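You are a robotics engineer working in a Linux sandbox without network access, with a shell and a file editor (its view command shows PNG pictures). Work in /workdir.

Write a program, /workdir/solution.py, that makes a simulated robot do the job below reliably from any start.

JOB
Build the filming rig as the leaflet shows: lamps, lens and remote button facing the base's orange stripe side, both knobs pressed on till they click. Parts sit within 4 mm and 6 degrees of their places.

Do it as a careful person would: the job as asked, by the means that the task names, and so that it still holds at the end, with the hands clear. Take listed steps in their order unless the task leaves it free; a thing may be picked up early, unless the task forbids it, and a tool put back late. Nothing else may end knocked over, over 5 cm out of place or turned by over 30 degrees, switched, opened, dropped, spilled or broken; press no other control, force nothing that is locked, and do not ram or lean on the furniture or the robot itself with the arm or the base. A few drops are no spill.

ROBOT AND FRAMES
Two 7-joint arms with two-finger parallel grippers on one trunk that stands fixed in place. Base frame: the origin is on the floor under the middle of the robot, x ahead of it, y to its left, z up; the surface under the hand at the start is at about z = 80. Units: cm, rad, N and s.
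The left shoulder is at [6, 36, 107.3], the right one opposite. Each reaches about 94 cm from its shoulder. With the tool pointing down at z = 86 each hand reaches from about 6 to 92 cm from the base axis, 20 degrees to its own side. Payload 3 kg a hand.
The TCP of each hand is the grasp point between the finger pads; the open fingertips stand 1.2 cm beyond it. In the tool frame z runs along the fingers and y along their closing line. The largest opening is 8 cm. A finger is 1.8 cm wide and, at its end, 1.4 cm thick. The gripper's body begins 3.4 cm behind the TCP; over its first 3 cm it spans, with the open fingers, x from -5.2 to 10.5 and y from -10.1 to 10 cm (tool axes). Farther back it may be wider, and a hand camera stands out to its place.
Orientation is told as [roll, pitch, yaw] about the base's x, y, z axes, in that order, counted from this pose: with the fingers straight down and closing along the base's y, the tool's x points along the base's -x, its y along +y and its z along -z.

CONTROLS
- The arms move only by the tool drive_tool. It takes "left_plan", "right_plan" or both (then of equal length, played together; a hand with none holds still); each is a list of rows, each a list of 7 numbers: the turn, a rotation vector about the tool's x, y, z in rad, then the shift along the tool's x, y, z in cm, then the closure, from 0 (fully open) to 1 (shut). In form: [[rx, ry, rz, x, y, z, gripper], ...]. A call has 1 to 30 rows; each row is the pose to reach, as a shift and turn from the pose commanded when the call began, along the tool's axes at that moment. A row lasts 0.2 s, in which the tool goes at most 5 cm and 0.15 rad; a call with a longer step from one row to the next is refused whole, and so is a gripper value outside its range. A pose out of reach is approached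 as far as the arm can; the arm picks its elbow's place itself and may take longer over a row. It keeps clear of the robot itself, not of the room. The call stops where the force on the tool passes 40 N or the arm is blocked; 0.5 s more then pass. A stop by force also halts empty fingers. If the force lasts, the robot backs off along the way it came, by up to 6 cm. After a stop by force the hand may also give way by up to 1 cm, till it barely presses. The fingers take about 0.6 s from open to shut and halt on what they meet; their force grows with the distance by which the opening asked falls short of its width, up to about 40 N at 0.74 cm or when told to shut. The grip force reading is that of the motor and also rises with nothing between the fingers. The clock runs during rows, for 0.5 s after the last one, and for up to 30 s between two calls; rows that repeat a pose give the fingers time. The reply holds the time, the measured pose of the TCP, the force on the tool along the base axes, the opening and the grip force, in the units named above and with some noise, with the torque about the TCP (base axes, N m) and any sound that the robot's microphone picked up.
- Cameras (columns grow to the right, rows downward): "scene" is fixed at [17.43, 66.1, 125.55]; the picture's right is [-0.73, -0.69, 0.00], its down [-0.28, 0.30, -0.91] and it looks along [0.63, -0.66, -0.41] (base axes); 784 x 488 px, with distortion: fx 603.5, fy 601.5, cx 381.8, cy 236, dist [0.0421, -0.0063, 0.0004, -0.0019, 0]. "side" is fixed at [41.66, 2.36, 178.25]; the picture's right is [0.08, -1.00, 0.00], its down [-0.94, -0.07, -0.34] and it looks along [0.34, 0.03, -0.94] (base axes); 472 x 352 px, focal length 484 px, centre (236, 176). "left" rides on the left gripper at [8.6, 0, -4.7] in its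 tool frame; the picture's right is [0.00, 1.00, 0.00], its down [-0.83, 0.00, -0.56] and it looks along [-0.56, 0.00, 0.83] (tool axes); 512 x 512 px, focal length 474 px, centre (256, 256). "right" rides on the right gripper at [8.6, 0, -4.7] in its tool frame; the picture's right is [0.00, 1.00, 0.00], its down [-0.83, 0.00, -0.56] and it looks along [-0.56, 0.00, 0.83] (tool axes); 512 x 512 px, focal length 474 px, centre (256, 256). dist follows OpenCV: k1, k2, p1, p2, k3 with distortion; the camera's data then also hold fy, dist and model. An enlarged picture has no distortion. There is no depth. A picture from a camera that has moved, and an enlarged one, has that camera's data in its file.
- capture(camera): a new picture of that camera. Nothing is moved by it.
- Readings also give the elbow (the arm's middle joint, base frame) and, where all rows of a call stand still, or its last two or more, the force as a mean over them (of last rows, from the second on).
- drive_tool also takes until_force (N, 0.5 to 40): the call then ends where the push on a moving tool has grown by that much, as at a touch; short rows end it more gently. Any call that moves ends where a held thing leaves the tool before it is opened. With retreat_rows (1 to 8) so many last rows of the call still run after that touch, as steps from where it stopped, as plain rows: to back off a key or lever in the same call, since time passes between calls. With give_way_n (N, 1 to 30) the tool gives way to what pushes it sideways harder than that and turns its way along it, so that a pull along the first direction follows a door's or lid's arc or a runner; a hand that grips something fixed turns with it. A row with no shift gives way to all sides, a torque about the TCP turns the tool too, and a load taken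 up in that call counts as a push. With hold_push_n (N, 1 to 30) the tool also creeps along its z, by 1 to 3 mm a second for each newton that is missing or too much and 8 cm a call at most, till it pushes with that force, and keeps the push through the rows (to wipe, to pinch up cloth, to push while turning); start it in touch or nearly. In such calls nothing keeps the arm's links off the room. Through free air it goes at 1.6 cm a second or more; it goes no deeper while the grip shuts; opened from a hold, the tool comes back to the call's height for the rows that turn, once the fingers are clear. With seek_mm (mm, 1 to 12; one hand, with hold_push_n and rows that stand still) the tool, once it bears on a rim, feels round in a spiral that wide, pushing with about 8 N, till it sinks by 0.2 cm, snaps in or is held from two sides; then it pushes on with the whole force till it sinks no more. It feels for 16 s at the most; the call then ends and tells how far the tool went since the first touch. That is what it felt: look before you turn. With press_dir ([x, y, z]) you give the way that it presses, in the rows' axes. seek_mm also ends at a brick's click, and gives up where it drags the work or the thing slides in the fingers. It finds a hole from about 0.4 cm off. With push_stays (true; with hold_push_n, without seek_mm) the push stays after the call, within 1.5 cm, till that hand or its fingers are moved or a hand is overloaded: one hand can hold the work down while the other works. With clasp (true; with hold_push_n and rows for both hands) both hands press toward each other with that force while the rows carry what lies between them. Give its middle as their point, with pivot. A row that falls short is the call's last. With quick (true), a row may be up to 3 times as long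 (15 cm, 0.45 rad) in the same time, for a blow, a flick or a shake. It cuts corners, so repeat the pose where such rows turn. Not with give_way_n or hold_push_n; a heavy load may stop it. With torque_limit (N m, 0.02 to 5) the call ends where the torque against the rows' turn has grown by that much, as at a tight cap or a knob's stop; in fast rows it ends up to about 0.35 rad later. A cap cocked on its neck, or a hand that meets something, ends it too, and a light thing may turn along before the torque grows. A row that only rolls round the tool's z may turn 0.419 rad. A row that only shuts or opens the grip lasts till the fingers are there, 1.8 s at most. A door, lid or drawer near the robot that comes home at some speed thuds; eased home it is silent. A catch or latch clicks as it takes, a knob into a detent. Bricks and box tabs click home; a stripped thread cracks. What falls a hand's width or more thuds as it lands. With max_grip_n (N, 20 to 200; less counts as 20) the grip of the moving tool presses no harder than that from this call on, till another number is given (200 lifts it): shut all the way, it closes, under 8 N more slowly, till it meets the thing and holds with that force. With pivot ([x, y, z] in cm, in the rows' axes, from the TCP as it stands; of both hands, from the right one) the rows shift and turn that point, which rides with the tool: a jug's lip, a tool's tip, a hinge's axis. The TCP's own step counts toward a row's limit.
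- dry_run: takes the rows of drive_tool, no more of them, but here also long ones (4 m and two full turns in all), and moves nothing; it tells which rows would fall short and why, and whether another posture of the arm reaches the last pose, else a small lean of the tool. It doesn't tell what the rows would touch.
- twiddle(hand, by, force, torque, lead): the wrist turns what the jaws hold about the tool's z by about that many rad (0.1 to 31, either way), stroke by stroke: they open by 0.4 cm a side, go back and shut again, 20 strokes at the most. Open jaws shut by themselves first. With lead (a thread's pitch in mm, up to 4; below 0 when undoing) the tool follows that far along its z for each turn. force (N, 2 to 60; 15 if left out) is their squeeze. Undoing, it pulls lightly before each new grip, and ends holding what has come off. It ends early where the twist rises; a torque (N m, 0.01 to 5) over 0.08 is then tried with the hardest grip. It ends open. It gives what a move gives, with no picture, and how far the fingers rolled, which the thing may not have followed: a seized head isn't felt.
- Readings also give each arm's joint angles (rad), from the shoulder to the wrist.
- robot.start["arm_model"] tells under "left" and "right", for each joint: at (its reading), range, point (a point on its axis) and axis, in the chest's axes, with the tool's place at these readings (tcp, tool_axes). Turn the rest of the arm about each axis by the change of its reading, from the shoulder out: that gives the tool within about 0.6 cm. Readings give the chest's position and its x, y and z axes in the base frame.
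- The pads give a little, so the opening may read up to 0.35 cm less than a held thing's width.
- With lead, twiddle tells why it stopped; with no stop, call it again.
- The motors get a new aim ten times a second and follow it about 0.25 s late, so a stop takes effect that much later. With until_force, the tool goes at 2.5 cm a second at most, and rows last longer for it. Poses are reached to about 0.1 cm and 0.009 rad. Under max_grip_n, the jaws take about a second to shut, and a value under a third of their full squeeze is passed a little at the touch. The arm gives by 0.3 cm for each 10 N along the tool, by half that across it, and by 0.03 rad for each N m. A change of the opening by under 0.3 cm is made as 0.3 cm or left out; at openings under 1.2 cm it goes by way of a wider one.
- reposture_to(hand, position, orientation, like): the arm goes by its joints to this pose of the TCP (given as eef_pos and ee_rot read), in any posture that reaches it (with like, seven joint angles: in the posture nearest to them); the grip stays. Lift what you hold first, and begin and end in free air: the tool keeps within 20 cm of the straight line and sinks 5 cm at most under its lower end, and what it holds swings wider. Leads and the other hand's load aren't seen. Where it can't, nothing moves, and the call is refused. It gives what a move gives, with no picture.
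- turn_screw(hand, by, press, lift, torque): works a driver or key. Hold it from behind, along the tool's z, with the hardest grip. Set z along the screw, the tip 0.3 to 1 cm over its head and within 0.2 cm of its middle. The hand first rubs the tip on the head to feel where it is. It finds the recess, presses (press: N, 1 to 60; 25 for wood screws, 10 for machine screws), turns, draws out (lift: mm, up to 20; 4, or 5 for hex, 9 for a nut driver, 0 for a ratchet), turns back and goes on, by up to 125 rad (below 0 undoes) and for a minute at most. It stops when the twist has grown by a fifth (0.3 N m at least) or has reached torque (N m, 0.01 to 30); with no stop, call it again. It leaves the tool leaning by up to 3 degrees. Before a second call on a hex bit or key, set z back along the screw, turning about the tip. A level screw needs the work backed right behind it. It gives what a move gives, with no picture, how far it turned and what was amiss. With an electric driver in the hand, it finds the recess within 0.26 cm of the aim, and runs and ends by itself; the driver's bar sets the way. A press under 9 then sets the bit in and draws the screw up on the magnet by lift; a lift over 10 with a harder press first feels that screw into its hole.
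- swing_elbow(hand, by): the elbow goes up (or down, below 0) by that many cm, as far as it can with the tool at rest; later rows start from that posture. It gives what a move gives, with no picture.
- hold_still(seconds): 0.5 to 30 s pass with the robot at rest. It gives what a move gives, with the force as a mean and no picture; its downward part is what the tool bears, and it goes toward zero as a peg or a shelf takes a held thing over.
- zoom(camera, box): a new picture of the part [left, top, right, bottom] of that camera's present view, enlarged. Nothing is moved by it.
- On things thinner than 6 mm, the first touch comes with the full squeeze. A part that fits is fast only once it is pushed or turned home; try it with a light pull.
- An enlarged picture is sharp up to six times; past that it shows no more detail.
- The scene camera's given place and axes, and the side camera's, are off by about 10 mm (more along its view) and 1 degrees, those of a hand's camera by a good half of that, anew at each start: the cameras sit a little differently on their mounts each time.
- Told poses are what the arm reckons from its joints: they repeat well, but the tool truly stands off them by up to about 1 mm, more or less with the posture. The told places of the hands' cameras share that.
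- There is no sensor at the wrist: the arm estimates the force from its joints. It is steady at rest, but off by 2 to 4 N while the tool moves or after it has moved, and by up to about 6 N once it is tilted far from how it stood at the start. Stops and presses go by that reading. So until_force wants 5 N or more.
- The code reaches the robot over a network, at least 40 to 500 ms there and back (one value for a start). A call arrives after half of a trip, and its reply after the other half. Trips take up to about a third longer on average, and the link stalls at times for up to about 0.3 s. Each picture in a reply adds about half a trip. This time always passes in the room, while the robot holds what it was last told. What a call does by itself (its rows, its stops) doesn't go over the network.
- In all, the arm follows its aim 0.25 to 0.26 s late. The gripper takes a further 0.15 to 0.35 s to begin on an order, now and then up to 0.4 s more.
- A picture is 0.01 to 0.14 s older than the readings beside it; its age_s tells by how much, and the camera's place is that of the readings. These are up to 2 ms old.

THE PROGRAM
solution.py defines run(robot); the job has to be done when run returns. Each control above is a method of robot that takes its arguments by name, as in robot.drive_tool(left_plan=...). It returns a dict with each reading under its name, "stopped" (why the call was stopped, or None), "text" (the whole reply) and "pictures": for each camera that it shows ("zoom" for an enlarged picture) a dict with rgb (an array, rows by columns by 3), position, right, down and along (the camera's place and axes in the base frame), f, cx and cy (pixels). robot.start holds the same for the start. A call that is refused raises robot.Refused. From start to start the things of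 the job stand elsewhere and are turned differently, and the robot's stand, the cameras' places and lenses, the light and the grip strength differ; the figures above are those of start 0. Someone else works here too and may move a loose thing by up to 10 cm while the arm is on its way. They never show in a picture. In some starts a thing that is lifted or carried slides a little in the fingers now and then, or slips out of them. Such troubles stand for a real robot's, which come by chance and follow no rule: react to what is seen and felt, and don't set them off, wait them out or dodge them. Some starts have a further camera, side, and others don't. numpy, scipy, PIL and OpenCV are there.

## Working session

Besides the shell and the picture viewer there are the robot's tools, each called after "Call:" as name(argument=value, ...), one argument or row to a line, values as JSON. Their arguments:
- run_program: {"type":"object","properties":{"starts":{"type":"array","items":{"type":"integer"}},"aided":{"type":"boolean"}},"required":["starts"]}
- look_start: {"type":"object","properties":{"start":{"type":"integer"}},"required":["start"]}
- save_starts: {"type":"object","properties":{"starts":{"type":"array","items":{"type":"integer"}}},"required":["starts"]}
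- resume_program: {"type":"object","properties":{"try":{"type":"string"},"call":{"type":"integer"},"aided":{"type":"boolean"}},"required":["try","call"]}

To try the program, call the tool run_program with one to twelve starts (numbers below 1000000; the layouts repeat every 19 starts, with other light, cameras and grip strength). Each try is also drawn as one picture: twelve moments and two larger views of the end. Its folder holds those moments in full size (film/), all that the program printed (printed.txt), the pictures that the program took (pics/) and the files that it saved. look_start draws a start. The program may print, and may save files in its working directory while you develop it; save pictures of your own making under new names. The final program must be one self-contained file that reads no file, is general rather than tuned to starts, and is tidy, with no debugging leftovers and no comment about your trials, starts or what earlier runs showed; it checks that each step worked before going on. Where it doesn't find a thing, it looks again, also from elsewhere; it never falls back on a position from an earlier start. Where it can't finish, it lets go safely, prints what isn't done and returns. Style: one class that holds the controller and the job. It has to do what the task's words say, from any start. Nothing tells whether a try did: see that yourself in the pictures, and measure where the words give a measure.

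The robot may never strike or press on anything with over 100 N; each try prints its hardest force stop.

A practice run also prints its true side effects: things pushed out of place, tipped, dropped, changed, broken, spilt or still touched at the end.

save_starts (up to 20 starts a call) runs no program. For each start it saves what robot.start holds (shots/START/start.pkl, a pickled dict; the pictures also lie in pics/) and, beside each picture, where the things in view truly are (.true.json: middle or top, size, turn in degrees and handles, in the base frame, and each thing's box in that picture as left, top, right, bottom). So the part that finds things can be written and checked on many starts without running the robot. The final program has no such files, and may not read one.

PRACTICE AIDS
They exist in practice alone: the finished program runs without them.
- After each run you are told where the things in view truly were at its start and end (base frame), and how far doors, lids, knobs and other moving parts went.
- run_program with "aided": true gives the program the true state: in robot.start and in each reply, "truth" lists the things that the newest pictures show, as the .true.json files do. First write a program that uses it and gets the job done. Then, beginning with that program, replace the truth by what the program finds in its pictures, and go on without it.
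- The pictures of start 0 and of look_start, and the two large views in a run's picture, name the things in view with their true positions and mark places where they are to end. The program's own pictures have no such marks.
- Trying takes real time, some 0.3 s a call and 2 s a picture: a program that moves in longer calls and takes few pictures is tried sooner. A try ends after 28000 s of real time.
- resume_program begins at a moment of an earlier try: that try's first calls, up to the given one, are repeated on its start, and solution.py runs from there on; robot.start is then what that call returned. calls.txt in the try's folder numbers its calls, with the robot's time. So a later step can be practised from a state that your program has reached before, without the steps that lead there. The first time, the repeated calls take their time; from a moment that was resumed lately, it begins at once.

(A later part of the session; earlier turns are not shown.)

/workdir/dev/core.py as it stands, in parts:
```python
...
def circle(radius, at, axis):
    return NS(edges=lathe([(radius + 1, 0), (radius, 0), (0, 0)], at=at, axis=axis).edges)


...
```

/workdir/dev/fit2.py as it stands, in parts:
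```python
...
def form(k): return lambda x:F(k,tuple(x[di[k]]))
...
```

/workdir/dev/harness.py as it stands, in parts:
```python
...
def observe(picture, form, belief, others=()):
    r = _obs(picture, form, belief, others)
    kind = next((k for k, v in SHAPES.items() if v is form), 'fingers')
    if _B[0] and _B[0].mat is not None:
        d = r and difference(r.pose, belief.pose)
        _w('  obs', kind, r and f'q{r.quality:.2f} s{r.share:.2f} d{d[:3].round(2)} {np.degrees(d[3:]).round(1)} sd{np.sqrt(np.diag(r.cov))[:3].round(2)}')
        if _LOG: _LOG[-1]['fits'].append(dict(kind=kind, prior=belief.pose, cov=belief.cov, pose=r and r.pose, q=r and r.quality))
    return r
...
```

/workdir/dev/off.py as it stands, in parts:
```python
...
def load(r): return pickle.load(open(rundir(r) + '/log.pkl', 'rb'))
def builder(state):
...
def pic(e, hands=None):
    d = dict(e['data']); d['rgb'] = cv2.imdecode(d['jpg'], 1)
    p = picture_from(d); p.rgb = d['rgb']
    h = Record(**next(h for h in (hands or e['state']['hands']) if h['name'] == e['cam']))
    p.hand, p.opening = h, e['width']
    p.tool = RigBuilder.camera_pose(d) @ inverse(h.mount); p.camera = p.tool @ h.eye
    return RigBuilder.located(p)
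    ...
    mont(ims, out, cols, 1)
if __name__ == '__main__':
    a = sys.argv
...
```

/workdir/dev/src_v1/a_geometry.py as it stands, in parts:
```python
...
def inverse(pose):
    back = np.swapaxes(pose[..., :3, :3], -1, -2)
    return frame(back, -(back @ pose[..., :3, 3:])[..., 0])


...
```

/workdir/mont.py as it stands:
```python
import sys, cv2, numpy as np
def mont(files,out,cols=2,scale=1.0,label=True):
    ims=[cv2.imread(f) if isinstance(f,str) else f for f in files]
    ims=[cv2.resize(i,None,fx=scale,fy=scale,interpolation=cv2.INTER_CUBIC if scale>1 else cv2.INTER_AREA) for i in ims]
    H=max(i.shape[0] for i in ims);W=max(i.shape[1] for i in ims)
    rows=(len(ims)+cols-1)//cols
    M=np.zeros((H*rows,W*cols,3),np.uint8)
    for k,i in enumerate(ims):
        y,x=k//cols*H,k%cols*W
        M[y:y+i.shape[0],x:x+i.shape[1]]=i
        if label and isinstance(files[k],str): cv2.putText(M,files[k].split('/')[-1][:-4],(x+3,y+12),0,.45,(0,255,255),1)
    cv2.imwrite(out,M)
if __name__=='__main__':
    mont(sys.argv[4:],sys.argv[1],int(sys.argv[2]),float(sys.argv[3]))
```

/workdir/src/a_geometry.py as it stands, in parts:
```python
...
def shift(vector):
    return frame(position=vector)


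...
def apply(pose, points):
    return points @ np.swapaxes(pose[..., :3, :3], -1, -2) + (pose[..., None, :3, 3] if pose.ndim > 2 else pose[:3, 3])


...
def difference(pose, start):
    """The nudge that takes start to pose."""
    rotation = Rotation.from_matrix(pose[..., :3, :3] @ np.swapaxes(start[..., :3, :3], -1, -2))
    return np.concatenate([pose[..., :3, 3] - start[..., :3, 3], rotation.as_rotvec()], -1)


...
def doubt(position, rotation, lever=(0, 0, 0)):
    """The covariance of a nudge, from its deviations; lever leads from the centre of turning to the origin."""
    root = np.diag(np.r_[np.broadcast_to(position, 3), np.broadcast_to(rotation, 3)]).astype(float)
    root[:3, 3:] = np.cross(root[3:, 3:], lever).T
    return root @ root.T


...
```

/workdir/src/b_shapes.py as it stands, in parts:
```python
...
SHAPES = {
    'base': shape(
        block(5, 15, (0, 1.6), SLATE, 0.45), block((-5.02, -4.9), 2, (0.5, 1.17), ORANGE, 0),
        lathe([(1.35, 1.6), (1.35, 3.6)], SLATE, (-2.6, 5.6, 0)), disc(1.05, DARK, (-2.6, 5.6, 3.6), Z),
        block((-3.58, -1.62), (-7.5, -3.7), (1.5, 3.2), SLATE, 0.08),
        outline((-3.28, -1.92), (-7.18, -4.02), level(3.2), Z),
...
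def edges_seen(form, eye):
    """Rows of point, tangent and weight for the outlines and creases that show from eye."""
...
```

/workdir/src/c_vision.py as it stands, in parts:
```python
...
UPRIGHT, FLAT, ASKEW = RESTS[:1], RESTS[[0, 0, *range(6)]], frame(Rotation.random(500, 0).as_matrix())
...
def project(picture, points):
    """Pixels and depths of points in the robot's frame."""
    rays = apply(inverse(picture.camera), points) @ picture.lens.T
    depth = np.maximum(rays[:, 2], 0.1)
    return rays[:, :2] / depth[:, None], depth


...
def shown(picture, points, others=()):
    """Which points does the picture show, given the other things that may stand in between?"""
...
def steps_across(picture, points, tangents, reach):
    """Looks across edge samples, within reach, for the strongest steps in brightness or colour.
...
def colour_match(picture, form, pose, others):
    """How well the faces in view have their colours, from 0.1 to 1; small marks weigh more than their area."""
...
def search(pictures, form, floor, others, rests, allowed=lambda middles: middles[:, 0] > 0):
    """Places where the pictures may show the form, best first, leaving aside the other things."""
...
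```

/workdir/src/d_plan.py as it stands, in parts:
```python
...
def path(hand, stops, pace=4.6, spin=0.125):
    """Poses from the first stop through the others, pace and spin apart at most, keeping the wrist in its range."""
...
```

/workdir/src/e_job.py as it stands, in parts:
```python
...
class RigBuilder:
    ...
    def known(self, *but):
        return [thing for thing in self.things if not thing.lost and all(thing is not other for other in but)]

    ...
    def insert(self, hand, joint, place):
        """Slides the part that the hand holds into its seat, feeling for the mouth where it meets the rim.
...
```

Call:
run_program(
  starts=[0,4,3,2],
  aided=true,
)

```text
start 0: the program ran to its end; ended at 501 s after 675 calls; force stops 0; side effects: none; picture: runs/016_start0/film.png
truly, at the start (base frame, cm): rig base middle [77.3, 5.0, 82.5], turned -90.0 degrees; long post middle [67.3, 25.5, 86.4], turned -90.0 degrees; long post middle [79.3, 25.5, 86.4], turned -90.0 degrees; short post middle [73.3, 25.5, 84.4], turned -90.0 degrees; lamp head middle [68.0, 34.0, 84.0], turned -90.0 degrees; battery pack middle [66.8, -25.0, 83.1], turned -90.0 degrees; orange filter middle [82.0, -16.5, 84.8], turned -90.0 degrees; lamp head middle [78.0, 34.0, 84.0], turned -90.0 degrees; battery pack middle [57.2, -18.2, 80.8], turned -93.0 degrees; blue filter middle [75.5, -16.5, 84.8], turned -90.0 degrees; camera cradle middle [86.8, 36.0, 82.2], turned -90.0 degrees; pocket camera middle [74.9, -28.0, 82.8], turned -90.0 degrees; stick microphone middle [85.3, 25.5, 84.5], turned -90.0 degrees; microphone windshield middle [83.8, -28.0, 82.6], turned -90.0 degrees; shutter remote middle [68.8, -16.5, 83.5], turned -90.0 degrees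; lamp knob middle [59.5, 36.6, 81.0], turned -54.0 degrees
truly, at the end (base frame, cm): rig base middle [77.3, 5.0, 82.5], turned -90.0 degrees; long post middle [79.1, -6.0, 87.6], turned -90.0 degrees; long post middle [79.1, 16.0, 87.6], turned -90.0 degrees; short post middle [79.1, 5.0, 85.6], turned -180.0 degrees; lamp head middle [68.0, 34.0, 84.0], turned -90.0 degrees; battery pack middle [66.8, -25.0, 83.1], turned -90.0 degrees; orange filter middle [82.0, -16.5, 84.8], turned -90.0 degrees; lamp head middle [78.0, 34.0, 84.0], turned -90.0 degrees; battery pack middle [57.2, -18.2, 80.8], turned -93.0 degrees; blue filter middle [75.5, -16.5, 84.8], turned -90.0 degrees; camera cradle middle [86.8, 36.0, 82.2], turned -90.0 degrees; pocket camera middle [74.9, -28.0, 82.8], turned -90.0 degrees; stick microphone middle [74.7, 10.6, 85.7], turned -104.0 degrees; microphone windshield middle [74.7, 10.6, 88.7], turned -112.0 degrees; shutter remote middle [74.7, -0.6, 84.7], turned -90.0 degrees; lamp knob middle [59.5, 36.6, 81.0], turned -54.0 degrees
Setback: no grasp brings the cradle to its place.
Setback: no grasp brings the cradle to its place.
Setback: no grasp brings the cradle to its place.
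Setback: no grasp brings the cradle to its place.
Setback: no grasp brings the cradle to its place.
Setback: no grasp brings the cradle to its place.
Setback: no grasp brings the cradle to its place.
Setback: no grasp brings the cradle to its place.
Setback: no grasp brings the cradle to its place.
Setback: no grasp brings the cradle to its place.
Setback: no grasp brings the cradle to its place.
Setback: no grasp brings the cradle to its place.
Setback: no grasp brings the cradle to its place.
Setback: no grasp brings the cradle to its place.
Setback: no grasp brings the cradle to its place.
Setback: no grasp brings the cradle to its place.
Stopped: too many setbacks.
Not done: cradle, camera, right lamp, left lamp, right battery, left battery, orange filter, blue filter, right knob, left knob.
time 500.8 done 6

start 4: the program ran to its end; ended at 641 s after 308 calls; force stops 0; side effects: none; picture: runs/016_start4/film.png
truly, at the start (base frame, cm): rig base middle [72.3, 5.0, 82.5], turned -90.0 degrees; long post middle [62.3, 25.5, 86.4], turned -90.0 degrees; long post middle [74.3, 25.5, 86.4], turned -90.0 degrees; short post middle [68.3, 25.5, 84.4], turned -90.0 degrees; lamp head middle [63.0, 34.0, 84.0], turned -90.0 degrees; battery pack middle [51.7, -22.6, 80.8], turned 131.0 degrees; orange filter middle [77.0, -16.5, 84.8], turned -90.0 degrees; lamp head middle [73.0, 34.0, 84.0], turned -90.0 degrees; battery pack middle [51.3, -13.9, 82.6], turned 162.0 degrees; blue filter middle [70.5, -16.5, 84.8], turned -90.0 degrees; camera cradle middle [81.8, 36.0, 82.2], turned -90.0 degrees; pocket camera middle [69.9, -28.0, 82.8], turned -90.0 degrees; stick microphone middle [80.3, 25.5, 84.5], turned -90.0 degrees; microphone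 windshield middle [78.8, -28.0, 82.6], turned -90.0 degrees; shutter remote middle [63.8, -16.5, 83.5], turned -90.0 degrees; lamp knob middle [62.3, 41.0, 81.2], turned -90.0 degrees
truly, at the end (base frame, cm): rig base middle [72.3, 5.0, 82.5], turned -90.0 degrees; long post middle [74.2, -6.0, 87.6], turned -90.0 degrees; long post middle [74.2, 16.0, 87.6], turned -90.0 degrees; short post middle [74.1, 5.0, 85.6], turned 180.0 degrees; lamp head middle [75.1, -6.0, 94.4], turned -90.0 degrees; battery pack middle [76.6, 16.0, 93.8], turned -90.0 degrees; orange filter middle [73.1, 16.1, 95.3], turned -90.0 degrees; lamp head middle [75.1, 16.0, 94.4], turned -90.0 degrees; battery pack middle [76.6, -6.0, 93.8], turned 90.0 degrees; blue filter middle [73.1, -6.0, 95.3], turned -90.0 degrees; camera cradle middle [74.1, 5.0, 89.0], turned -91.0 degrees; pocket camera middle [73.8, 5.0, 91.9], turned -91.0 degrees; stick microphone middle [69.7, 10.6, 85.7], turned -97.0 degrees; microphone windshield middle [69.6, 10.6, 88.7], turned -128.0 degrees; shutter remote middle [69.7, -0.6, 84.7], turned -90.0 degrees; lamp knob middle [74.8, -6.0, 97.9], turned -104.0 degrees
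The rig is built.
time 640.6 done 16

start 3: the program ran to its end; ended at 737 s after 261 calls; force stops 0; side effects: none; picture: runs/016_start3/film.png
truly, at the start (base frame, cm): rig base middle [67.3, 5.0, 82.5], turned -90.0 degrees; long post middle [57.3, 25.5, 86.4], turned -90.0 degrees; long post middle [69.3, 25.5, 86.4], turned -90.0 degrees; short post middle [63.3, 25.5, 84.4], turned -90.0 degrees; lamp head middle [58.0, 34.0, 84.0], turned -90.0 degrees; battery pack middle [56.8, -25.0, 83.1], turned -90.0 degrees; orange filter middle [72.0, -16.5, 84.8], turned -90.0 degrees; lamp head middle [68.0, 34.0, 84.0], turned -90.0 degrees; battery pack middle [56.8, -31.0, 83.1], turned -90.0 degrees; blue filter middle [65.5, -16.5, 84.8], turned -90.0 degrees; camera cradle middle [76.8, 36.0, 82.2], turned -90.0 degrees; pocket camera middle [64.9, -28.0, 82.8], turned -90.0 degrees; stick microphone middle [75.3, 25.5, 84.5], turned -90.0 degrees; microphone windshield middle [73.8, -28.0, 82.6], turned -90.0 degrees; shutter remote middle [58.8, -16.5, 83.5], turned -90.0 degrees; lamp knob middle [57.3, 41.0, 81.2], turned -90.0 degrees
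truly, at the end (base frame, cm): rig base middle [67.3, 5.0, 82.5], turned -90.0 degrees; long post middle [69.1, 16.0, 87.6], turned -90.0 degrees; long post middle [69.1, -6.0, 87.6], turned -90.0 degrees; short post middle [69.1, 5.0, 85.6], turned -180.0 degrees; lamp head middle [69.8, -6.1, 94.4], turned -91.0 degrees; battery pack middle [56.8, -25.0, 83.1], turned -90.0 degrees; orange filter middle [72.0, -16.5, 84.8], turned -90.0 degrees; lamp head middle [76.8, 33.2, 84.0], turned -88.0 degrees; battery pack middle [56.8, -31.0, 83.1], turned -90.0 degrees; blue filter middle [65.5, -16.5, 84.8], turned -90.0 degrees; camera cradle middle [69.1, 4.9, 89.0], turned -91.0 degrees; pocket camera middle [68.7, 5.0, 91.9], turned -91.0 degrees; stick microphone middle [64.7, 10.6, 85.7], turned -96.0 degrees; microphone windshield middle [64.7, 10.7, 88.7], turned -44.0 degrees; shutter remote middle [64.7, -0.6, 84.7], turned -90.0 degrees; lamp knob middle [57.3, 41.0, 81.2], turned -90.0 degrees
Setback: no grasp brings the lamp to its place.
Setback: no grasp brings the lamp to its place.
Setback: no grasp brings the lamp to its place.
Setback: no grasp brings the lamp to its place.
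Setback: no grasp brings the lamp to its place.
Setback: no grasp brings the lamp to its place.
Setback: no grasp brings the lamp to its place.
Setback: no grasp brings the lamp to its place.
Setback: no grasp brings the lamp to its place.
Setback: no grasp brings the lamp to its place.
Setback: no grasp brings the lamp to its place.
Setback: no grasp brings the lamp to its place.
Setback: no grasp brings the lamp to its place.
Setback: no grasp brings the lamp to its place.
Setback: no grasp brings the lamp to its place.
Setback: no grasp brings the lamp to its place.
Stopped: too many setbacks.
Not done: left lamp, right battery, left battery, orange filter, blue filter, right knob, left knob.
time 737.0 done 9

start 2: the program ran to its end; ended at 710 s after 675 calls; force stops 0; side effects: none; picture: runs/016_start2/film.png
truly, at the start (base frame, cm): rig base middle [77.3, 5.0, 82.5], turned -90.0 degrees; long post middle [67.3, 25.5, 86.4], turned -90.0 degrees; long post middle [79.3, 25.5, 86.4], turned -90.0 degrees; short post middle [73.3, 25.5, 84.4], turned -90.0 degrees; lamp head middle [53.5, 16.5, 83.5], turned -77.0 degrees; battery pack middle [55.9, -19.9, 82.6], turned 52.0 degrees; orange filter middle [82.0, -16.5, 84.8], turned -90.0 degrees; lamp head middle [78.0, 34.0, 84.0], turned -90.0 degrees; battery pack middle [66.8, -31.0, 83.1], turned -90.0 degrees; blue filter middle [75.5, -16.5, 84.8], turned -90.0 degrees; camera cradle middle [86.8, 36.0, 82.2], turned -90.0 degrees; pocket camera middle [74.9, -28.0, 82.8], turned -90.0 degrees; stick microphone middle [85.3, 25.5, 84.5], turned -90.0 degrees; microphone windshield middle [83.8, -28.0, 82.6], turned -90.0 degrees; shutter remote middle [68.8, -16.5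, 83.5], turned -90.0 degrees; lamp knob middle [67.3, 41.0, 81.2], turned -90.0 degrees
truly, at the end (base frame, cm): rig base middle [77.3, 5.0, 82.5], turned -90.0 degrees; long post middle [79.1, -6.0, 87.6], turned -90.0 degrees; long post middle [79.1, 16.0, 87.6], turned -90.0 degrees; short post middle [79.1, 5.0, 85.6], turned -180.0 degrees; lamp head middle [53.5, 16.5, 83.5], turned -77.0 degrees; battery pack middle [55.9, -19.9, 82.6], turned 52.0 degrees; orange filter middle [82.0, -16.5, 84.8], turned -90.0 degrees; lamp head middle [78.0, 34.0, 84.0], turned -90.0 degrees; battery pack middle [66.8, -31.0, 83.1], turned -90.0 degrees; blue filter middle [75.5, -16.5, 84.8], turned -90.0 degrees; camera cradle middle [86.8, 36.0, 82.2], turned -90.0 degrees; pocket camera middle [74.9, -28.0, 82.8], turned -90.0 degrees; stick microphone middle [74.7, 10.6, 85.7], turned -143.0 degrees; microphone windshield middle [74.7, 10.6, 88.7], turned -122.0 degrees; shutter remote middle [74.8, -0.6, 84.7], turned -90.0 degrees; lamp knob middle [67.3, 41.0, 81.2], turned -90.0 degrees
Setback: no grasp brings the cradle to its place.
Setback: no grasp brings the cradle to its place.
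Setback: no grasp brings the cradle to its place.
Setback: no grasp brings the cradle to its place.
Setback: no grasp brings the cradle to its place.
Setback: no grasp brings the cradle to its place.
Setback: no grasp brings the cradle to its place.
Setback: no grasp brings the cradle to its place.
Setback: no grasp brings the cradle to its place.
Setback: no grasp brings the cradle to its place.
Setback: no grasp brings the cradle to its place.
Setback: no grasp brings the cradle to its place.
Setback: no grasp brings the cradle to its place.
Setback: no grasp brings the cradle to its place.
Setback: no grasp brings the cradle to its place.
Setback: no grasp brings the cradle to its place.
Stopped: too many setbacks.
Not done: cradle, camera, right lamp, left lamp, right battery, left battery, orange filter, blue filter, right knob, left knob.
time 710.0 done 6
```

```bash
cd /workdir; grep -nE "PLAN|dry|repos" runs/016_start0/trace.txt | head -12 | cut -c1-250; n=$(grep -n " dry " runs/016_start0/trace.txt | head -1 | cut -d: -f1); sed -n "$((n-8)),$((n))p" runs/016_start0/trace.txt | cut -c1-200; echo; grep -nE "PLAN|dry|repos|FOUND|EXC" runs/016_start3/trace.txt | head -30 | cut -c1-250; python3 dev/simplan.py 77.3,5 2>&1 | tail -25
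```

```text
48:[  78.4 c28] PLAN microphone left cost 1.7 w1.8  [0.  0.  5.9] [-1. -6.] -15 2.8 -> [-4. -6.] -30 9.8 cpu 0.2
81:[ 106.3 c44] PLAN remote right cost 1.1 w3  [0.  0.  4.2] [-0. -1.] -1 15.1 -> [ 0. -0.] 0 3.4 cpu 0.2
113:[ 129.4 c59] PLAN windshield right cost 1.4 w3.4  [0.  0.  3.3] [ 11. -10.] 47 6.1 -> [  7. -13.] 30 2.7 cpu 0.2
150:[ 159.7 c75] PLAN right post left cost 1.9 w1.58  [0.  0.  9.3] [  0. -24.] 0 25.9 -> [ -0. -24.] 0 3.1 cpu 0.6
182:[ 182.9 c90] PLAN short post left cost 1.2 w1.58  [0.  0.  5.9] [ 0. -7.] 1 14.9 -> [-7. -0.] -90 2.2 cpu 0.4
214:[ 208.1 c105] PLAN left post left cost 0.5 w1.58  [0.  0.  9.3] [ 0. -0.] 1 6.4 -> [-0. -0.] 0 4.7 cpu 0.3
246:[ 231.7 c120] dry left hand would fall short: row 4, 5, 6, 7, 8 (row 4: joint 7 at its end (1 is at the shoulder); short by 0.9 cm and 0.768 rad; another posture of the arm reaches the last pose)
247:[ 231.7 c121] dry left hand would fall short: row 4, 5, 6, 7, 8 (row 4: joint 7 at its end (1 is at the shoulder); short by 0.9 cm and 0.768 rad; another posture of the arm reaches the last pose)
248:[ 231.7 c122] dry left hand would fall short: row 4, 5, 6, 7, 8 (row 4: joint 7 at its end (1 is at the shoulder); short by 0.9 cm and 0.768 rad; another posture of the arm reaches the last pose)
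249:[ 231.7 c123] dry left hand would fall short: row 4, 5, 6, 7, 8 (row 4: joint 7 at its end (1 is at the shoulder); short by 0.9 cm and 0.768 rad; another posture of the arm reaches the last pose)
250:[ 231.7 c124] dry left hand would fall short: row 5, 6, 7, 8, 9 (row 5: the arm is stretched; short by 3.4 cm and 3.997 rad; another posture of the arm reaches the last pose)
251:[ 231.7 c125] dry left hand would fall short: row 5, 6, 7, 8, 9 (row 5: the arm is stretched; short by 3.4 cm and 3.997 rad; another posture of the arm reaches the last pose)
[ 228.6 c117] drive l 1  [79.19, 15.93, 91.38] F [1.8, 0.3, 0.1] w 2.74 j [-0.0, 0.9, 0.4, 1.2, -0.4, 1.2, 0.4] 
[ 229.9 c118] drive l 6  [79.23, 15.95, 98.35] F [1.6, 1.1, -2.5] w 2.74 j [-0.0, 0.8, 0.5, 1.1, -0.4, 1.3, 0.4] 
[ 231.7 c119] picture 35
[ 231.7 c119]   obs base q0.89 s0.28 d[-0.01 -0.01  0.  ] [ 0. -0. -0.] sd[0.01 0.01 0.04]
[ 231.7 c119]   trk base True err [ 0.02 -0.06  0.06] tilt 0/0
[ 231.7 c119]   obs long post q0.85 s0.79 d[-0.01 -0.02  0.01] [-0.  -0.2  0.1] sd[0.09 0.03 0.07]
[ 231.7 c119]   trk long post True err [ 0.   -0.07  0.06] tilt 0/0
[ 231.7 c119] DONE left post [-0.01 -0.02  0.01] [-0.  -0.2  0.1] abs [79.1  15.93 87.66] [-0.1 -0.3  0. ]
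[ 231.7 c120] dry left hand would fall short: row 4, 5, 6, 7, 8 (row 4: joint 7 at its end (1 is at the shoulder); short by 0.9 cm and 0.768 rad; another posture of the arm reaches the last pose)

48:[  86.0 c28] PLAN microphone left cost 0.6 w1.8  [0.  0.  5.9] [1. 1.] -24 10.3 -> [0. 0.] -30 16.7 cpu 0.5
81:[ 118.6 c44] PLAN remote right cost 1.1 w3  [0.  0.  4.2] [-0. -0.] -1 24.4 -> [0. 0.] 0 12.1 cpu 0.2
113:[ 144.4 c59] PLAN windshield right cost 0.7 w3.4  [0.  0.  3.3] [-0.  0.] 43 12.3 -> [-0.  0.] 90 5.6 cpu 0.2
150:[ 180.4 c75] PLAN right post left cost 0.6 w1.58  [0.  0.  9.3] [-0.  0.] 2 16.4 -> [-0. -0.] 0 4.6 cpu 0.7
182:[ 207.9 c90] PLAN short post left cost 0.9 w1.58  [0.  0.  5.9] [-0.  0.] -1 22.3 -> [-0. -0.] -90 10.4 cpu 0.5
214:[ 237.7 c105] PLAN left post left cost 0.5 w1.58  [0.  0.  9.3] [-0.  0.] 0 28.1 -> [0. 0.] 0 14.2 cpu 0.4
246:[ 265.9 c120] PLAN cradle left cost 0.9 w6.2  [0. 0. 3.] [0. 7.] 0 7.1 -> [0. 7.] -1 7.8 cpu 0.6
283:[ 301.1 c136] PLAN camera right cost 1.2 w5.38  [0.  0.  3.4] [-0.  0.] 0 20.7 -> [0. 0.] -1 5.1 cpu 0.3
320:[ 333.9 c152] PLAN right lamp left cost 0.6 w5.6  [0. 0. 5.] [0. 0.] 0 19.3 -> [0. 0.] -1 4.1 cpu 0.9
343:[ 409.6 c170] FOUND lamp [79.95  9.7  84.56] [-93.4 -33.2 -39. ] cpu 58
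344:[ 409.6 c171] PLAN right lamp left cost 0.6 w5.6  [0. 0. 5.] [0. 0.] 0 29.4 -> [0. 0.] -1 4.1 cpu 2.3
381:[ 456.6 c185] EXC in plan RuntimeError('no grasp brings the lamp to its place')
382:[ 456.6 c185] EXC in advance RuntimeError('no grasp brings the lamp to its place')
423:[ 469.2 c190] EXC in plan RuntimeError('no grasp brings the lamp to its place')
424:[ 469.2 c190] EXC in advance RuntimeError('no grasp brings the lamp to its place')
463:[ 488.5 c195] EXC in plan RuntimeError('no grasp brings the lamp to its place')
464:[ 488.5 c195] EXC in advance RuntimeError('no grasp brings the lamp to its place')
503:[ 507.0 c200] EXC in plan RuntimeError('no grasp brings the lamp to its place')
504:[ 507.0 c200] EXC in advance RuntimeError('no grasp brings the lamp to its place')
543:[ 525.4 c205] EXC in plan RuntimeError('no grasp brings the lamp to its place')
544:[ 525.4 c205] EXC in advance RuntimeError('no grasp brings the lamp to its place')
584:[ 543.7 c210] EXC in plan RuntimeError('no grasp brings the lamp to its place')
585:[ 543.7 c210] EXC in advance RuntimeError('no grasp brings the lamp to its place')
625:[ 561.4 c215] EXC in plan RuntimeError('no grasp brings the lamp to its place')
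626:[ 561.4 c215] EXC in advance RuntimeError('no grasp brings the lamp to its place')
666:[ 579.9 c220] EXC in plan RuntimeError('no grasp brings the lamp to its place')
667:[ 579.9 c220] EXC in advance RuntimeError('no grasp brings the lamp to its place')
706:[ 598.5 c225] EXC in plan RuntimeError('no grasp brings the lamp to its place')
707:[ 598.5 c225] EXC in advance RuntimeError('no grasp brings the lamp to its place')
747:[ 616.7 c230] EXC in plan RuntimeError('no grasp brings the lamp to its place')
77.3,5
   microphone     l  1.3 w1.8  [0.  0.  5.9] [-3. -6.] -30 3.0 0.26 -> [-3. -6.] -30 9.9 2.5 cpu 0.3
   remote         r  1.2 w3  [0.  0.  4.2] [ 0. -0.] 0 14.9 1.15 -> [ 0. -0.] 0 3.4 0.3 cpu 0.1
   windshield     r  1.5 w3.4  [0.  0.  3.3] [13. -7.] 60 5.2 1.33 -> [  7. -13.] 30 2.7 0.47 cpu 0.1
   right post     l  1.9 w1.58  [0.  0.  9.3] [ -0. -24.] 0 26.0 2.5 -> [ -0. -24.] 0 3.1 2.5 cpu 0.5
   short post     l  1.2 w1.58  [0.  0.  5.9] [-0. -7.] 0 15.0 0.58 -> [-7.  0.] -90 2.2 1.0 cpu 0.5
   left post      l  0.5 w1.58  [0.  0.  9.3] [ 0. -0.] 0 6.6 2.5 -> [ 0. -0.] 0 4.7 1.65 cpu 0.2
   cradle         l  3.1 w6.2  [0. 0. 3.] [ 0. -7.] -180 2.2 1.3 -> [ 0. -7.] -180 3.5 0.52 cpu 2.5
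   camera         r  3.2 w5.38  [-0.3  0.   3.4] [  0. -15.] 0 16.0 0.13 -> [  0. -15.] 0 1.4 0.88 cpu 0.8
   right lamp     l  1.9 w5.6  [0. 0. 5.] [  0. -24.] 0 26.6 1.66 -> [  0. -24.] 0 2.9 2.01 cpu 1.0
   left lamp      l  0.5 w5.6  [0. 0. 5.] [ 0. -0.] 0 9.4 1.85 -> [ 0. -0.] 0 4.3 2.01 cpu 0.2
   right battery  r  5.5 w1.6 STATION [56. 16. 80.] [0.  0.  4.2] [ 0. -0.] 90 18.9 2.4 -> [ 0. -0.] 135 8.2 2.5 cpu 8.3
   right battery  r  2.9 w3.8  [0.7 0.  4.3] [ 5. -5.] 45 9.9 2.5 -> [ 0. -7.] 0 0.9 0.32 cpu 0.8
   left battery   r  4.0 w3.8 STATION [67.  5. 80.] [0.35 0.   4.3 ] [ 0. -0.] 0 19.3 2.5 -> [ 0. -0.] 0 6.9 2.1 cpu 3.6
   left battery   l  1.7 w3.8  [0.7 0.  4.3] [ 0. -7.] 0 13.8 2.1 -> [ 0. -7.] 0 4.1 0.32 cpu 0.7
   orange filter  r  8.2 w0.3 STATION blue filter [0.  0.8 7.9] [15. -0.] 90 3.7 2.5 -> [15. -0.] 90 4.3 0.22 cpu 1.4
   orange filter  l  3.5 w2.4  [0.  0.  7.5] [ -0. -24.] 0 3.9 0.48 -> [ -0. -24.] 0 13.4 0.48 cpu 1.5
   blue filter    r  2.7 w0.3  [0.  0.8 7.9] [15. -0.] 90 10.1 2.5 -> [15. -0.] 90 4.3 0.22 cpu 0.8
   right knob     l  3.2 w1.8  [0.  0.  1.7] [  0. -24.] 0 19.9 0.36 -> [  0. -24.] 0 2.6 0.3 cpu 13.1
   left knob      l  1.4 w1.8  [0.  0.  1.7] [ 0. -0.] 0 19.0 0.55 -> [ 0. -0.] 0 3.7 0.43 cpu 1.1
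```

View /workdir/runs/016_start4/film.png

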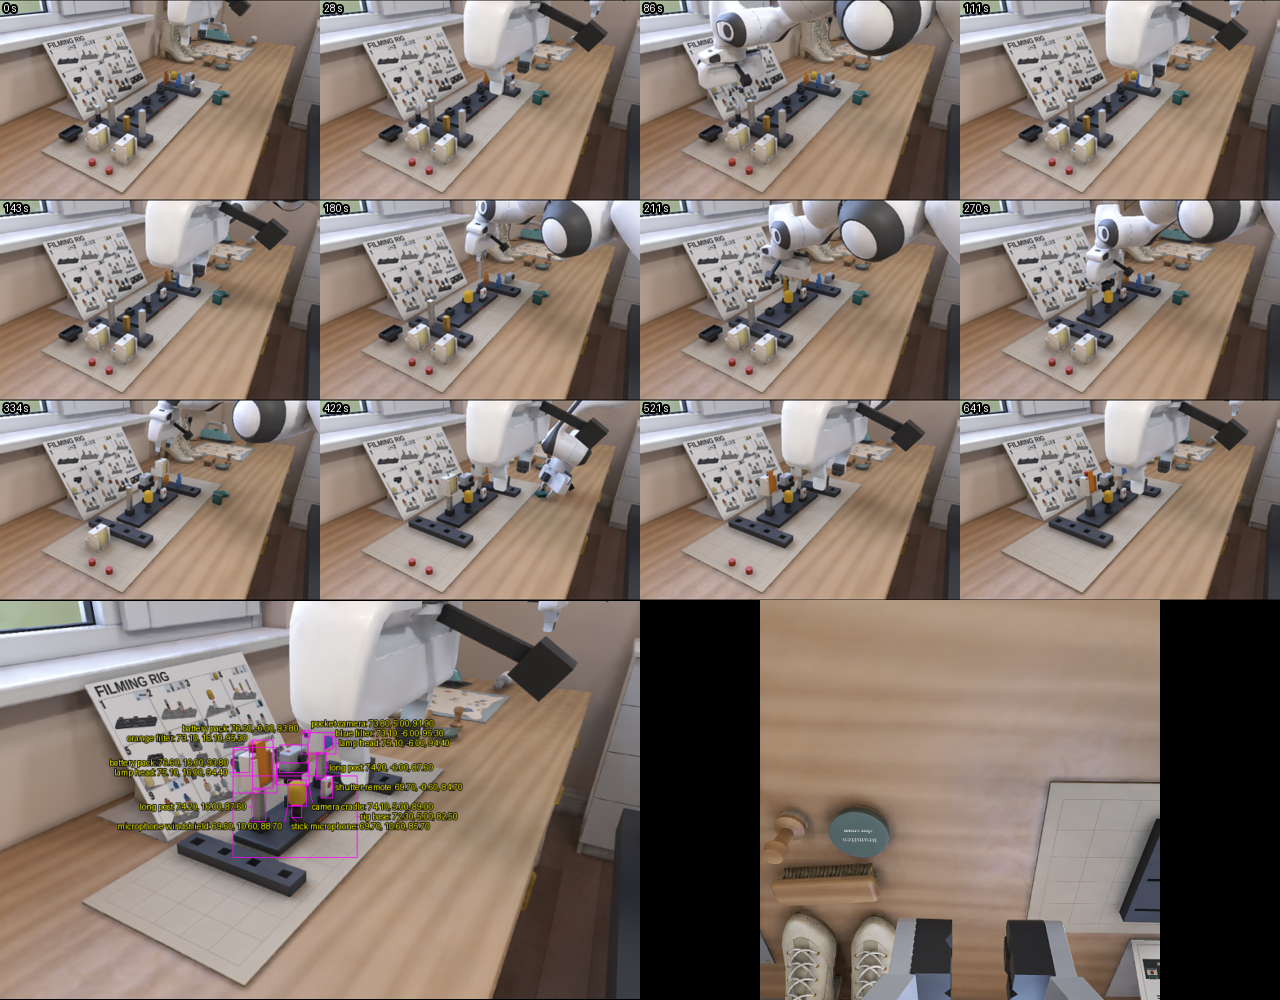

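```bash
cd /workdir && sed -n 318,346p runs/016_start3/trace.txt | cut -c1-200; python3 dev/off.py 016_start3 "44 45 46 47 48 49" /tmp/a.png 1.1 3
```

```text
[ 328.2 c150] DONE camera [-0.01  0.04 -0.01] [-0.3  0.2  0. ] abs [68.8   4.94 91.86] [-0.3  0.4 -0.6]
[ 328.2 c151] drive r 13  [39.92, -45.03, 113.87] F [-0.4, -0.5, -1.0] w 6.56 j [-0.4, -0.7, 0.2, 2.5, 0.1, 1.3, -0.4] 
[ 333.9 c152] PLAN right lamp left cost 0.6 w5.6  [0. 0. 5.] [0. 0.] 0 19.3 -> [0. 0.] -1 4.1 cpu 0.9
[ 333.9 c153] drive l 10  [67.14, 33.89, 92.41] F [0.5, -0.1, 2.7] w 6.86 j [-0.2, 0.4, 0.3, 2.0, -0.1, 0.8, 0.1] 
[ 337.1 c154] picture 44
[ 337.1 c154]   obs lamp q0.05 s1.00 d[0.02 0.43 0.1 ] [ 3.5  1.4 -1.5] sd[0.13 0.06 0.09]
[ 337.1 c154]   obs lamp q0.04 s1.00 d[0.04 0.17 0.01] [ 0.3 -0.2  2.2] sd[0.21 0.15 0.14]
[ 337.1 c154]   trk lamp False err [-8.84  0.79 -0.01] tilt 0/0 BIG
[ 337.1 c154] < take False
[ 337.1 c155] drive l 8  [56.47, 43.25, 108.92] F [1.0, -0.9, 0.0] w 7.97 j [-0.4, -0.1, 0.2, 2.2, 0.0, 1.1, -0.9] 
[ 341.1 c156] picture 45
[ 341.1 c157] drive l 12  [55.26, 26.47, 108.92] F [0.6, 0.9, 0.8] w 7.97 j [-0.3, -0.2, 0.5, 2.2, 0.1, 1.1, 0.7] 
[ 345.1 c158] picture 46
[ 345.1 c159] drive l 11  [53.68, 40.14, 108.88] F [0.4, 0.1, 2.0] w 7.97 j [-0.4, -0.2, 0.3, 2.3, 0.1, 1.1, -0.7] 
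[ 362.2 c160] picture 47
[ 362.2 c161] drive l 11  [53.9, 25.5, 108.93] F [1.3, -0.4, 0.9] w 7.97 j [-0.3, -0.2, 0.5, 2.2, 0.1, 1.1, 0.7] 
[ 366.1 c162] picture 48
[ 366.1 c163] drive l 11  [31.7, 40.2, 108.94] F [0.4, 1.2, 1.5] w 7.97 j [-0.2, -1.0, 0.0, 2.8, 0.0, 1.3, -0.7] 
[ 383.0 c164] picture 49
[ 383.0 c165] drive l 11  [31.81, 25.58, 108.95] F [0.3, -1.1, 0.3] w 7.97 j [-0.3, -1.1, 0.5, 2.8, 0.5, 1.4, 0.4] 
[ 387.1 c166] picture 50
[ 387.1 c167] drive l 11  [53.72, 12.2, 109.0] F [0.7, 0.0, 0.4] w 7.97 j [-0.3, -0.1, 0.8, 2.1, 0.1, 1.1, -0.1] 
[ 405.6 c168] picture 51
[ 405.6 c169] drive l 11  [53.92, -2.43, 108.93] F [1.1, -0.3, 1.0] w 7.97 j [-0.1, 0.3, 0.8, 1.8, -0.2, 1.2, 1.3] 
[ 409.6 c170] picture 52
[ 409.6 c170] FOUND lamp [79.95  9.7  84.56] [-93.4 -33.2 -39. ] cpu 58
[ 409.6 c171] PLAN right lamp left cost 0.6 w5.6  [0. 0. 5.] [0. 0.] 0 29.4 -> [0. 0.] -1 4.1 cpu 2.3
[ 409.6 c172] drive l 11  [57.28, 33.98, 92.57] F [-0.2, -0.8, 1.0] w 6.86 j [-0.6, 0.1, 0.6, 2.3, -0.1, 0.7, 0.1] 
[ 430.6 c173] picture 53
```

View /tmp/a.png

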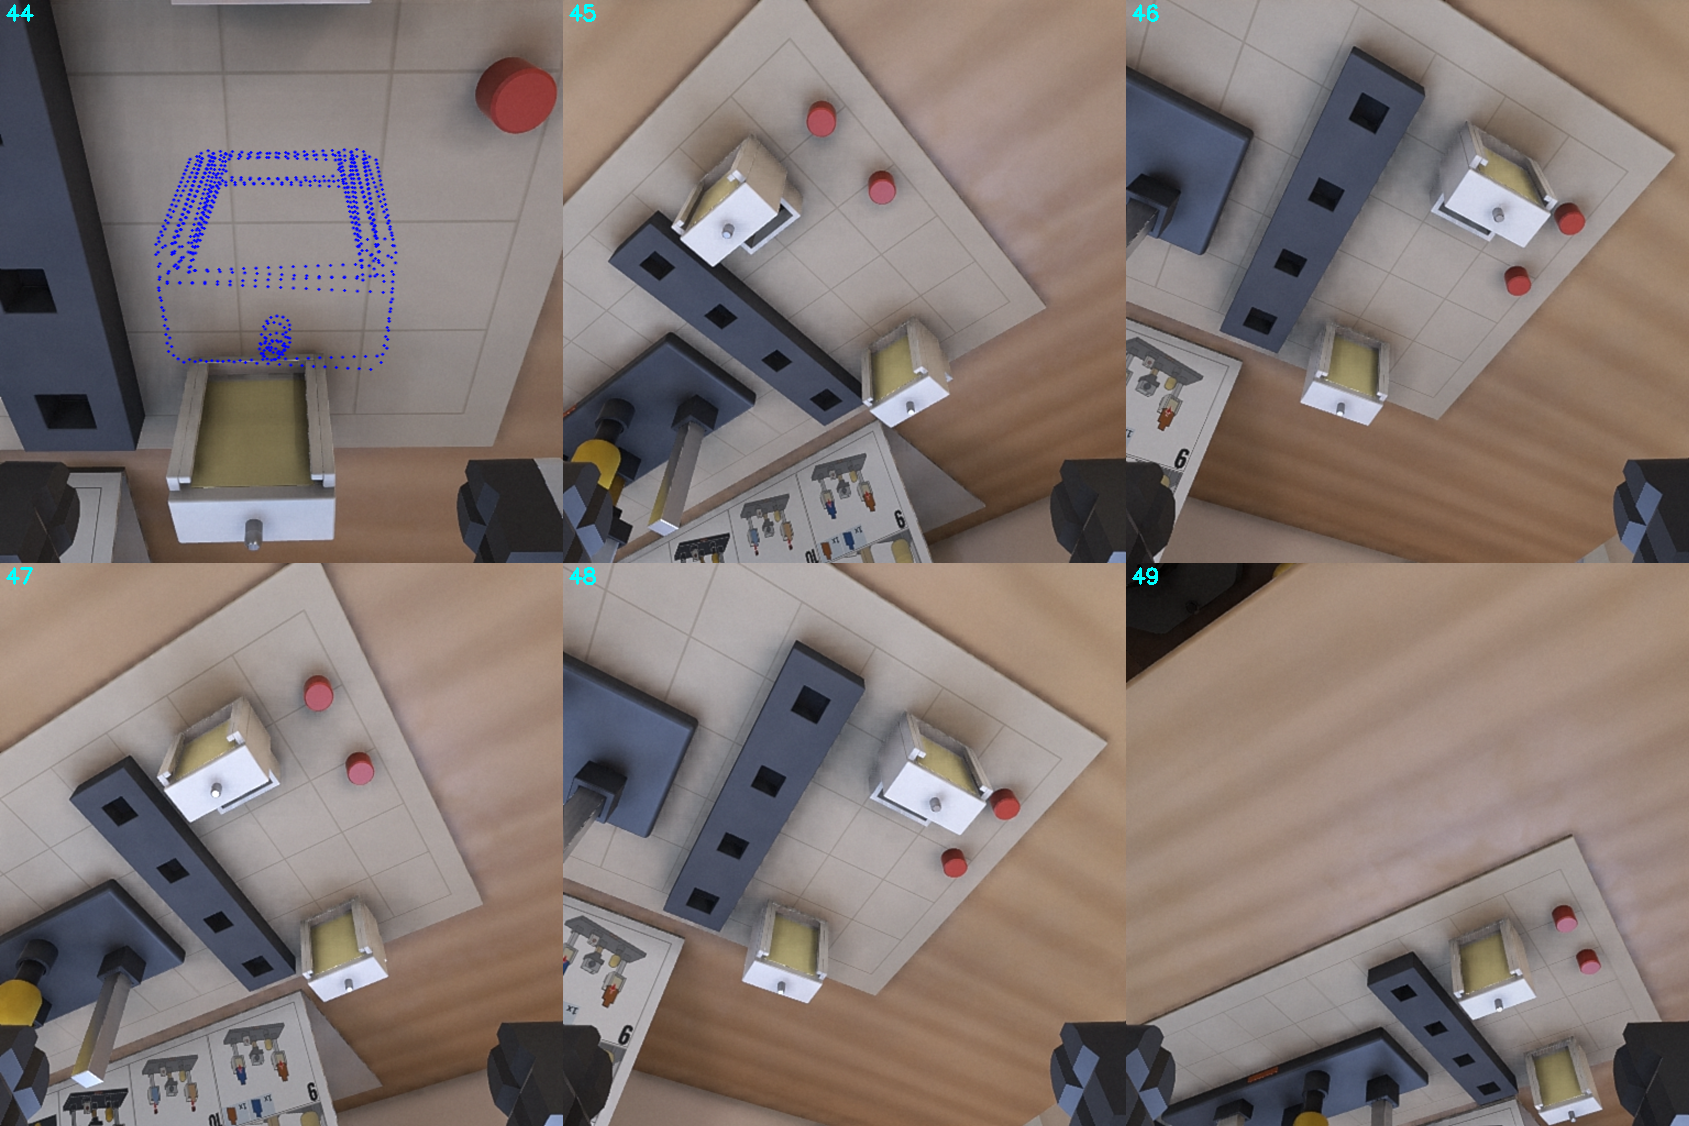

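```bash
cd /workdir && cat > /tmp/t2.py <<'E'
import sys,time; sys.path.insert(0,'/workdir/dev')
from off import *
L=load('016_start3')
for idx in ((45,46),(47,48),(51,52)):
    b=builder(L['log'][idx[-1]]['state']); ps=[pic(L['log'][i],L['end']['hands']) for i in idx]
    for h,rests,n in ((0,FLAT,'flat'),(1.8,FLAT,'high'),(0,ASKEW,'askew')):
        t=time.time()
        pl=search(ps,SHAPES['lamp'],b.floor+h,b.known(),rests,b.in_front)
        print(idx,n,round(time.time()-t,1))
        for p in pl: print('    ',apply(p.pose,p.form.middle).round(1),np.degrees(difference(p.pose,np.eye(4))[3:]).round(),f'q{p.quality:.2f} e{p.evidence:.0f}')
E
OMP_NUM_THREADS=1 python3 /tmp/t2.py; python3 dev/off.py 016_start3 "51 52" /tmp/a.png 1.3 2
```

```text
(45, 46) flat 5.9
     [76.8 33.2 84.1] [-0. -1.  1.] q0.44 e125
     [76.8 33.2 84.1] [-0. -1.  1.] q0.43 e122
     [76.7 33.1 84.2] [-1. -2. -5.] q0.35 e57
     [58.  25.2 83.8] [121.   1. 132.] q0.28 e8
     [84.4 14.  83.6] [ 47. -74.  55.] q0.18 e-21
     [63.9 20.3 83.5] [ 75. -77. -65.] q0.20 e-48
(45, 46) high 4.3
     [84.3 11.3 84.6] [109. -19. 103.] q0.30 e15
     [75.7 33.8 85. ] [-3.  1. 11.] q0.27 e1
     [84.3 22.5 86.4] [-18. -97. 123.] q0.26 e-12
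     [81.3 22.3 85. ] [ 74. -68.  70.] q0.26 e-16
     [53.6 42.2 85.3] [122.   8. 124.] q0.17 e-31
     [64.8 25.  86. ] [ 3.  3. 91.] q0.21 e-35
(45, 46) askew 4.4
     [80.6 22.3 84.7] [ 93. -22.  27.] q0.36 e63
     [82.1 19.9 85.4] [ 61.  10. 151.] q0.38 e54
     [79.4 21.7 85.3] [151.  -9.  62.] q0.34 e49
     [81.7 22.2 85.4] [ 56. -91.  90.] q0.33 e18
     [85.5 18.2 85.1] [  -9. -146.    2.] q0.25 e-3
     [72.5 20.1 84.9] [ -11. -136.    5.] q0.27 e-5
(47, 48) flat 4.6
     [76.8 33.2 84.1] [-0. -1.  1.] q0.45 e134
     [76.8 33.2 84.1] [-0. -1.  1.] q0.45 e133
     [61.5 25.  84.1] [-4. -6. 90.] q0.29 e36
     [66.  25.  84.1] [-3. -4. 90.] q0.29 e33
     [83.6 22.3 83.6] [ 43. -74.  68.] q0.30 e5
     [70.2 20.3 83.5] [-64.  65. -72.] q0.25 e-32
(47, 48) high 4.3
     [76.2 33.4 84.6] [-1.  0.  1.] q0.36 e65
     [76.2 33.5 84.8] [-1. -3. 10.] q0.31 e27
     [81.7 17.5 84.5] [-97. -55. -84.] q0.32 e21
     [85.3 17.9 85. ] [112. -20. 106.] q0.27 e1
     [57.7 25.1 85.8] [108.   0. 144.] q0.26 e-6
     [64.8 24.9 85.7] [ 3.  1. 90.] q0.19 e-40
(47, 48) askew 2.9
     [80.9 20.4 85.3] [ 14. -47.   6.] q0.44 e134
     [76.8 33.2 84.1] [-0. -1.  1.] q0.45 e134
     [72.  19.1 86.1] [ 41. 104. -90.] q0.44 e108
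     [81.2  8.8 85. ] [ 62. -42.  27.] q0.42 e58
     [81.4 12.9 85.9] [ 24. -81.  78.] q0.43 e55
     [79.6 24.5 85.6] [-129.  -29.  -41.] q0.29 e13
(51, 52) flat 4.2
     [88.   0.5 83.8] [ -11. -115.  121.] q0.32 e28
     [84.5  6.1 82.6] [-57. -69. -64.] q0.30 e5
     [86.5 19.7 84.3] [  2. -11. 178.] q0.27 e2
     [86.  -4.2 82.6] [-68. -72. -68.] q0.24 e-14
     [79.7 12.3 85.2] [  9.   2. 178.] q0.22 e-15
     [78.4 18.2 83.7] [ -48.  103. -104.] q0.11 e-54
(51, 52) high 4.2
     [84.7  8.6 85.9] [  -2. -114. -125.] q0.36 e47
     [85.3 19.2 85.3] [  17. -106. -120.] q0.32 e26
     [83.1 18.8 84.9] [-73. -69. -78.] q0.31 e18
     [83.4 14.6 84.8] [ 67. -73.  64.] q0.26 e-5
     [86.1 -2.4 84.9] [ -28. -113.  120.] q0.25 e-13
     [83.   6.3 86. ] [ 11.   9. 100.] q0.20 e-34
(51, 52) askew 3.7
     [80.4 12.  85.6] [-131.  -18.  -55.] q0.36 e46
     [85.3 -1.7 85.6] [ -60. -138.   17.] q0.40 e45
     [80.9  6.6 84.3] [ 73. -39.  32.] q0.39 e36
     [87.3 20.3 83.7] [  15. -107. -121.] q0.33 e27
     [84.4  8.6 84.1] [-71. -90. -87.] q0.26 e-13
     [57.3 -9.6 84.6] [118. 120.  -6.] q0.19 e-33
```

```bash
cd /workdir && cat > dev/edgeq.py <<'E'
import sys,time; sys.path.insert(0,'/workdir/dev')
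from off import *
def edgeq(p,form,pose,others,z=5):
    rows=edges_seen(form,apply(inverse(pose),p.camera[:3,3])); rows=rows[shown(p,apply(pose,rows[:,:3]),others)]
    pts=apply(pose,rows[:,:3]); tg=rows[:,3:6]@pose[:3,:3].T
    push,scale,off,st=steps_across(p,pts,tg,0.075)
    m=off/np.maximum(0.06,1.3/scale)[:,None]; sc=(np.minimum(2*st,1)/(1+m**4)).max(1)
    px=project(p,pts)[0]; c=px.mean(0); r=int(np.abs(px-c).max())+8
    im=cv2.getRectSubPix(p.rgb[...,::-1].copy(),(2*r,2*r),tuple(c.astype(float))); z=600/(2*r)
    im=cv2.resize(im,(600,600),interpolation=cv2.INTER_CUBIC); raw=im.copy()
    for (u,v),s,w in zip((px-c+r-.5+.5)*z-.5,sc,rows[:,6]):
        cv2.circle(im,(int(u*16),int(v*16)),int(12+28*w),(0,int(255*s),int(255*(1-s))),-1,cv2.LINE_AA,4)
    cv2.putText(im,f'e{np.average(sc,weights=rows[:,6]):.2f} c{colour_match(p,form,pose,others):.2f}',(5,25),0,.8,(255,255,0),2)
    return raw,im
if __name__=='__main__':
    L=load('016_start3'); ims=[]
    for i,m in ((45,[76.8,33.2,84.0]),(46,[76.8,33.2,84.]),(45,[58,34,84.])):
        p=pic(L['log'][i],L['end']['hands']); f=SHAPES['lamp']
        pose=shift(np.array(m)-f.middle)
        r=observe(p,f,Record(pose=pose,cov=doubt(.15,.03)))
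        ims+=edgeq(p,f,r.pose,[])
    mont(ims[0::2]+ims[1::2],'/tmp/a.png',3,1)
E
OMP_NUM_THREADS=1 python3 dev/edgeq.py
```

```text
(no output)
```

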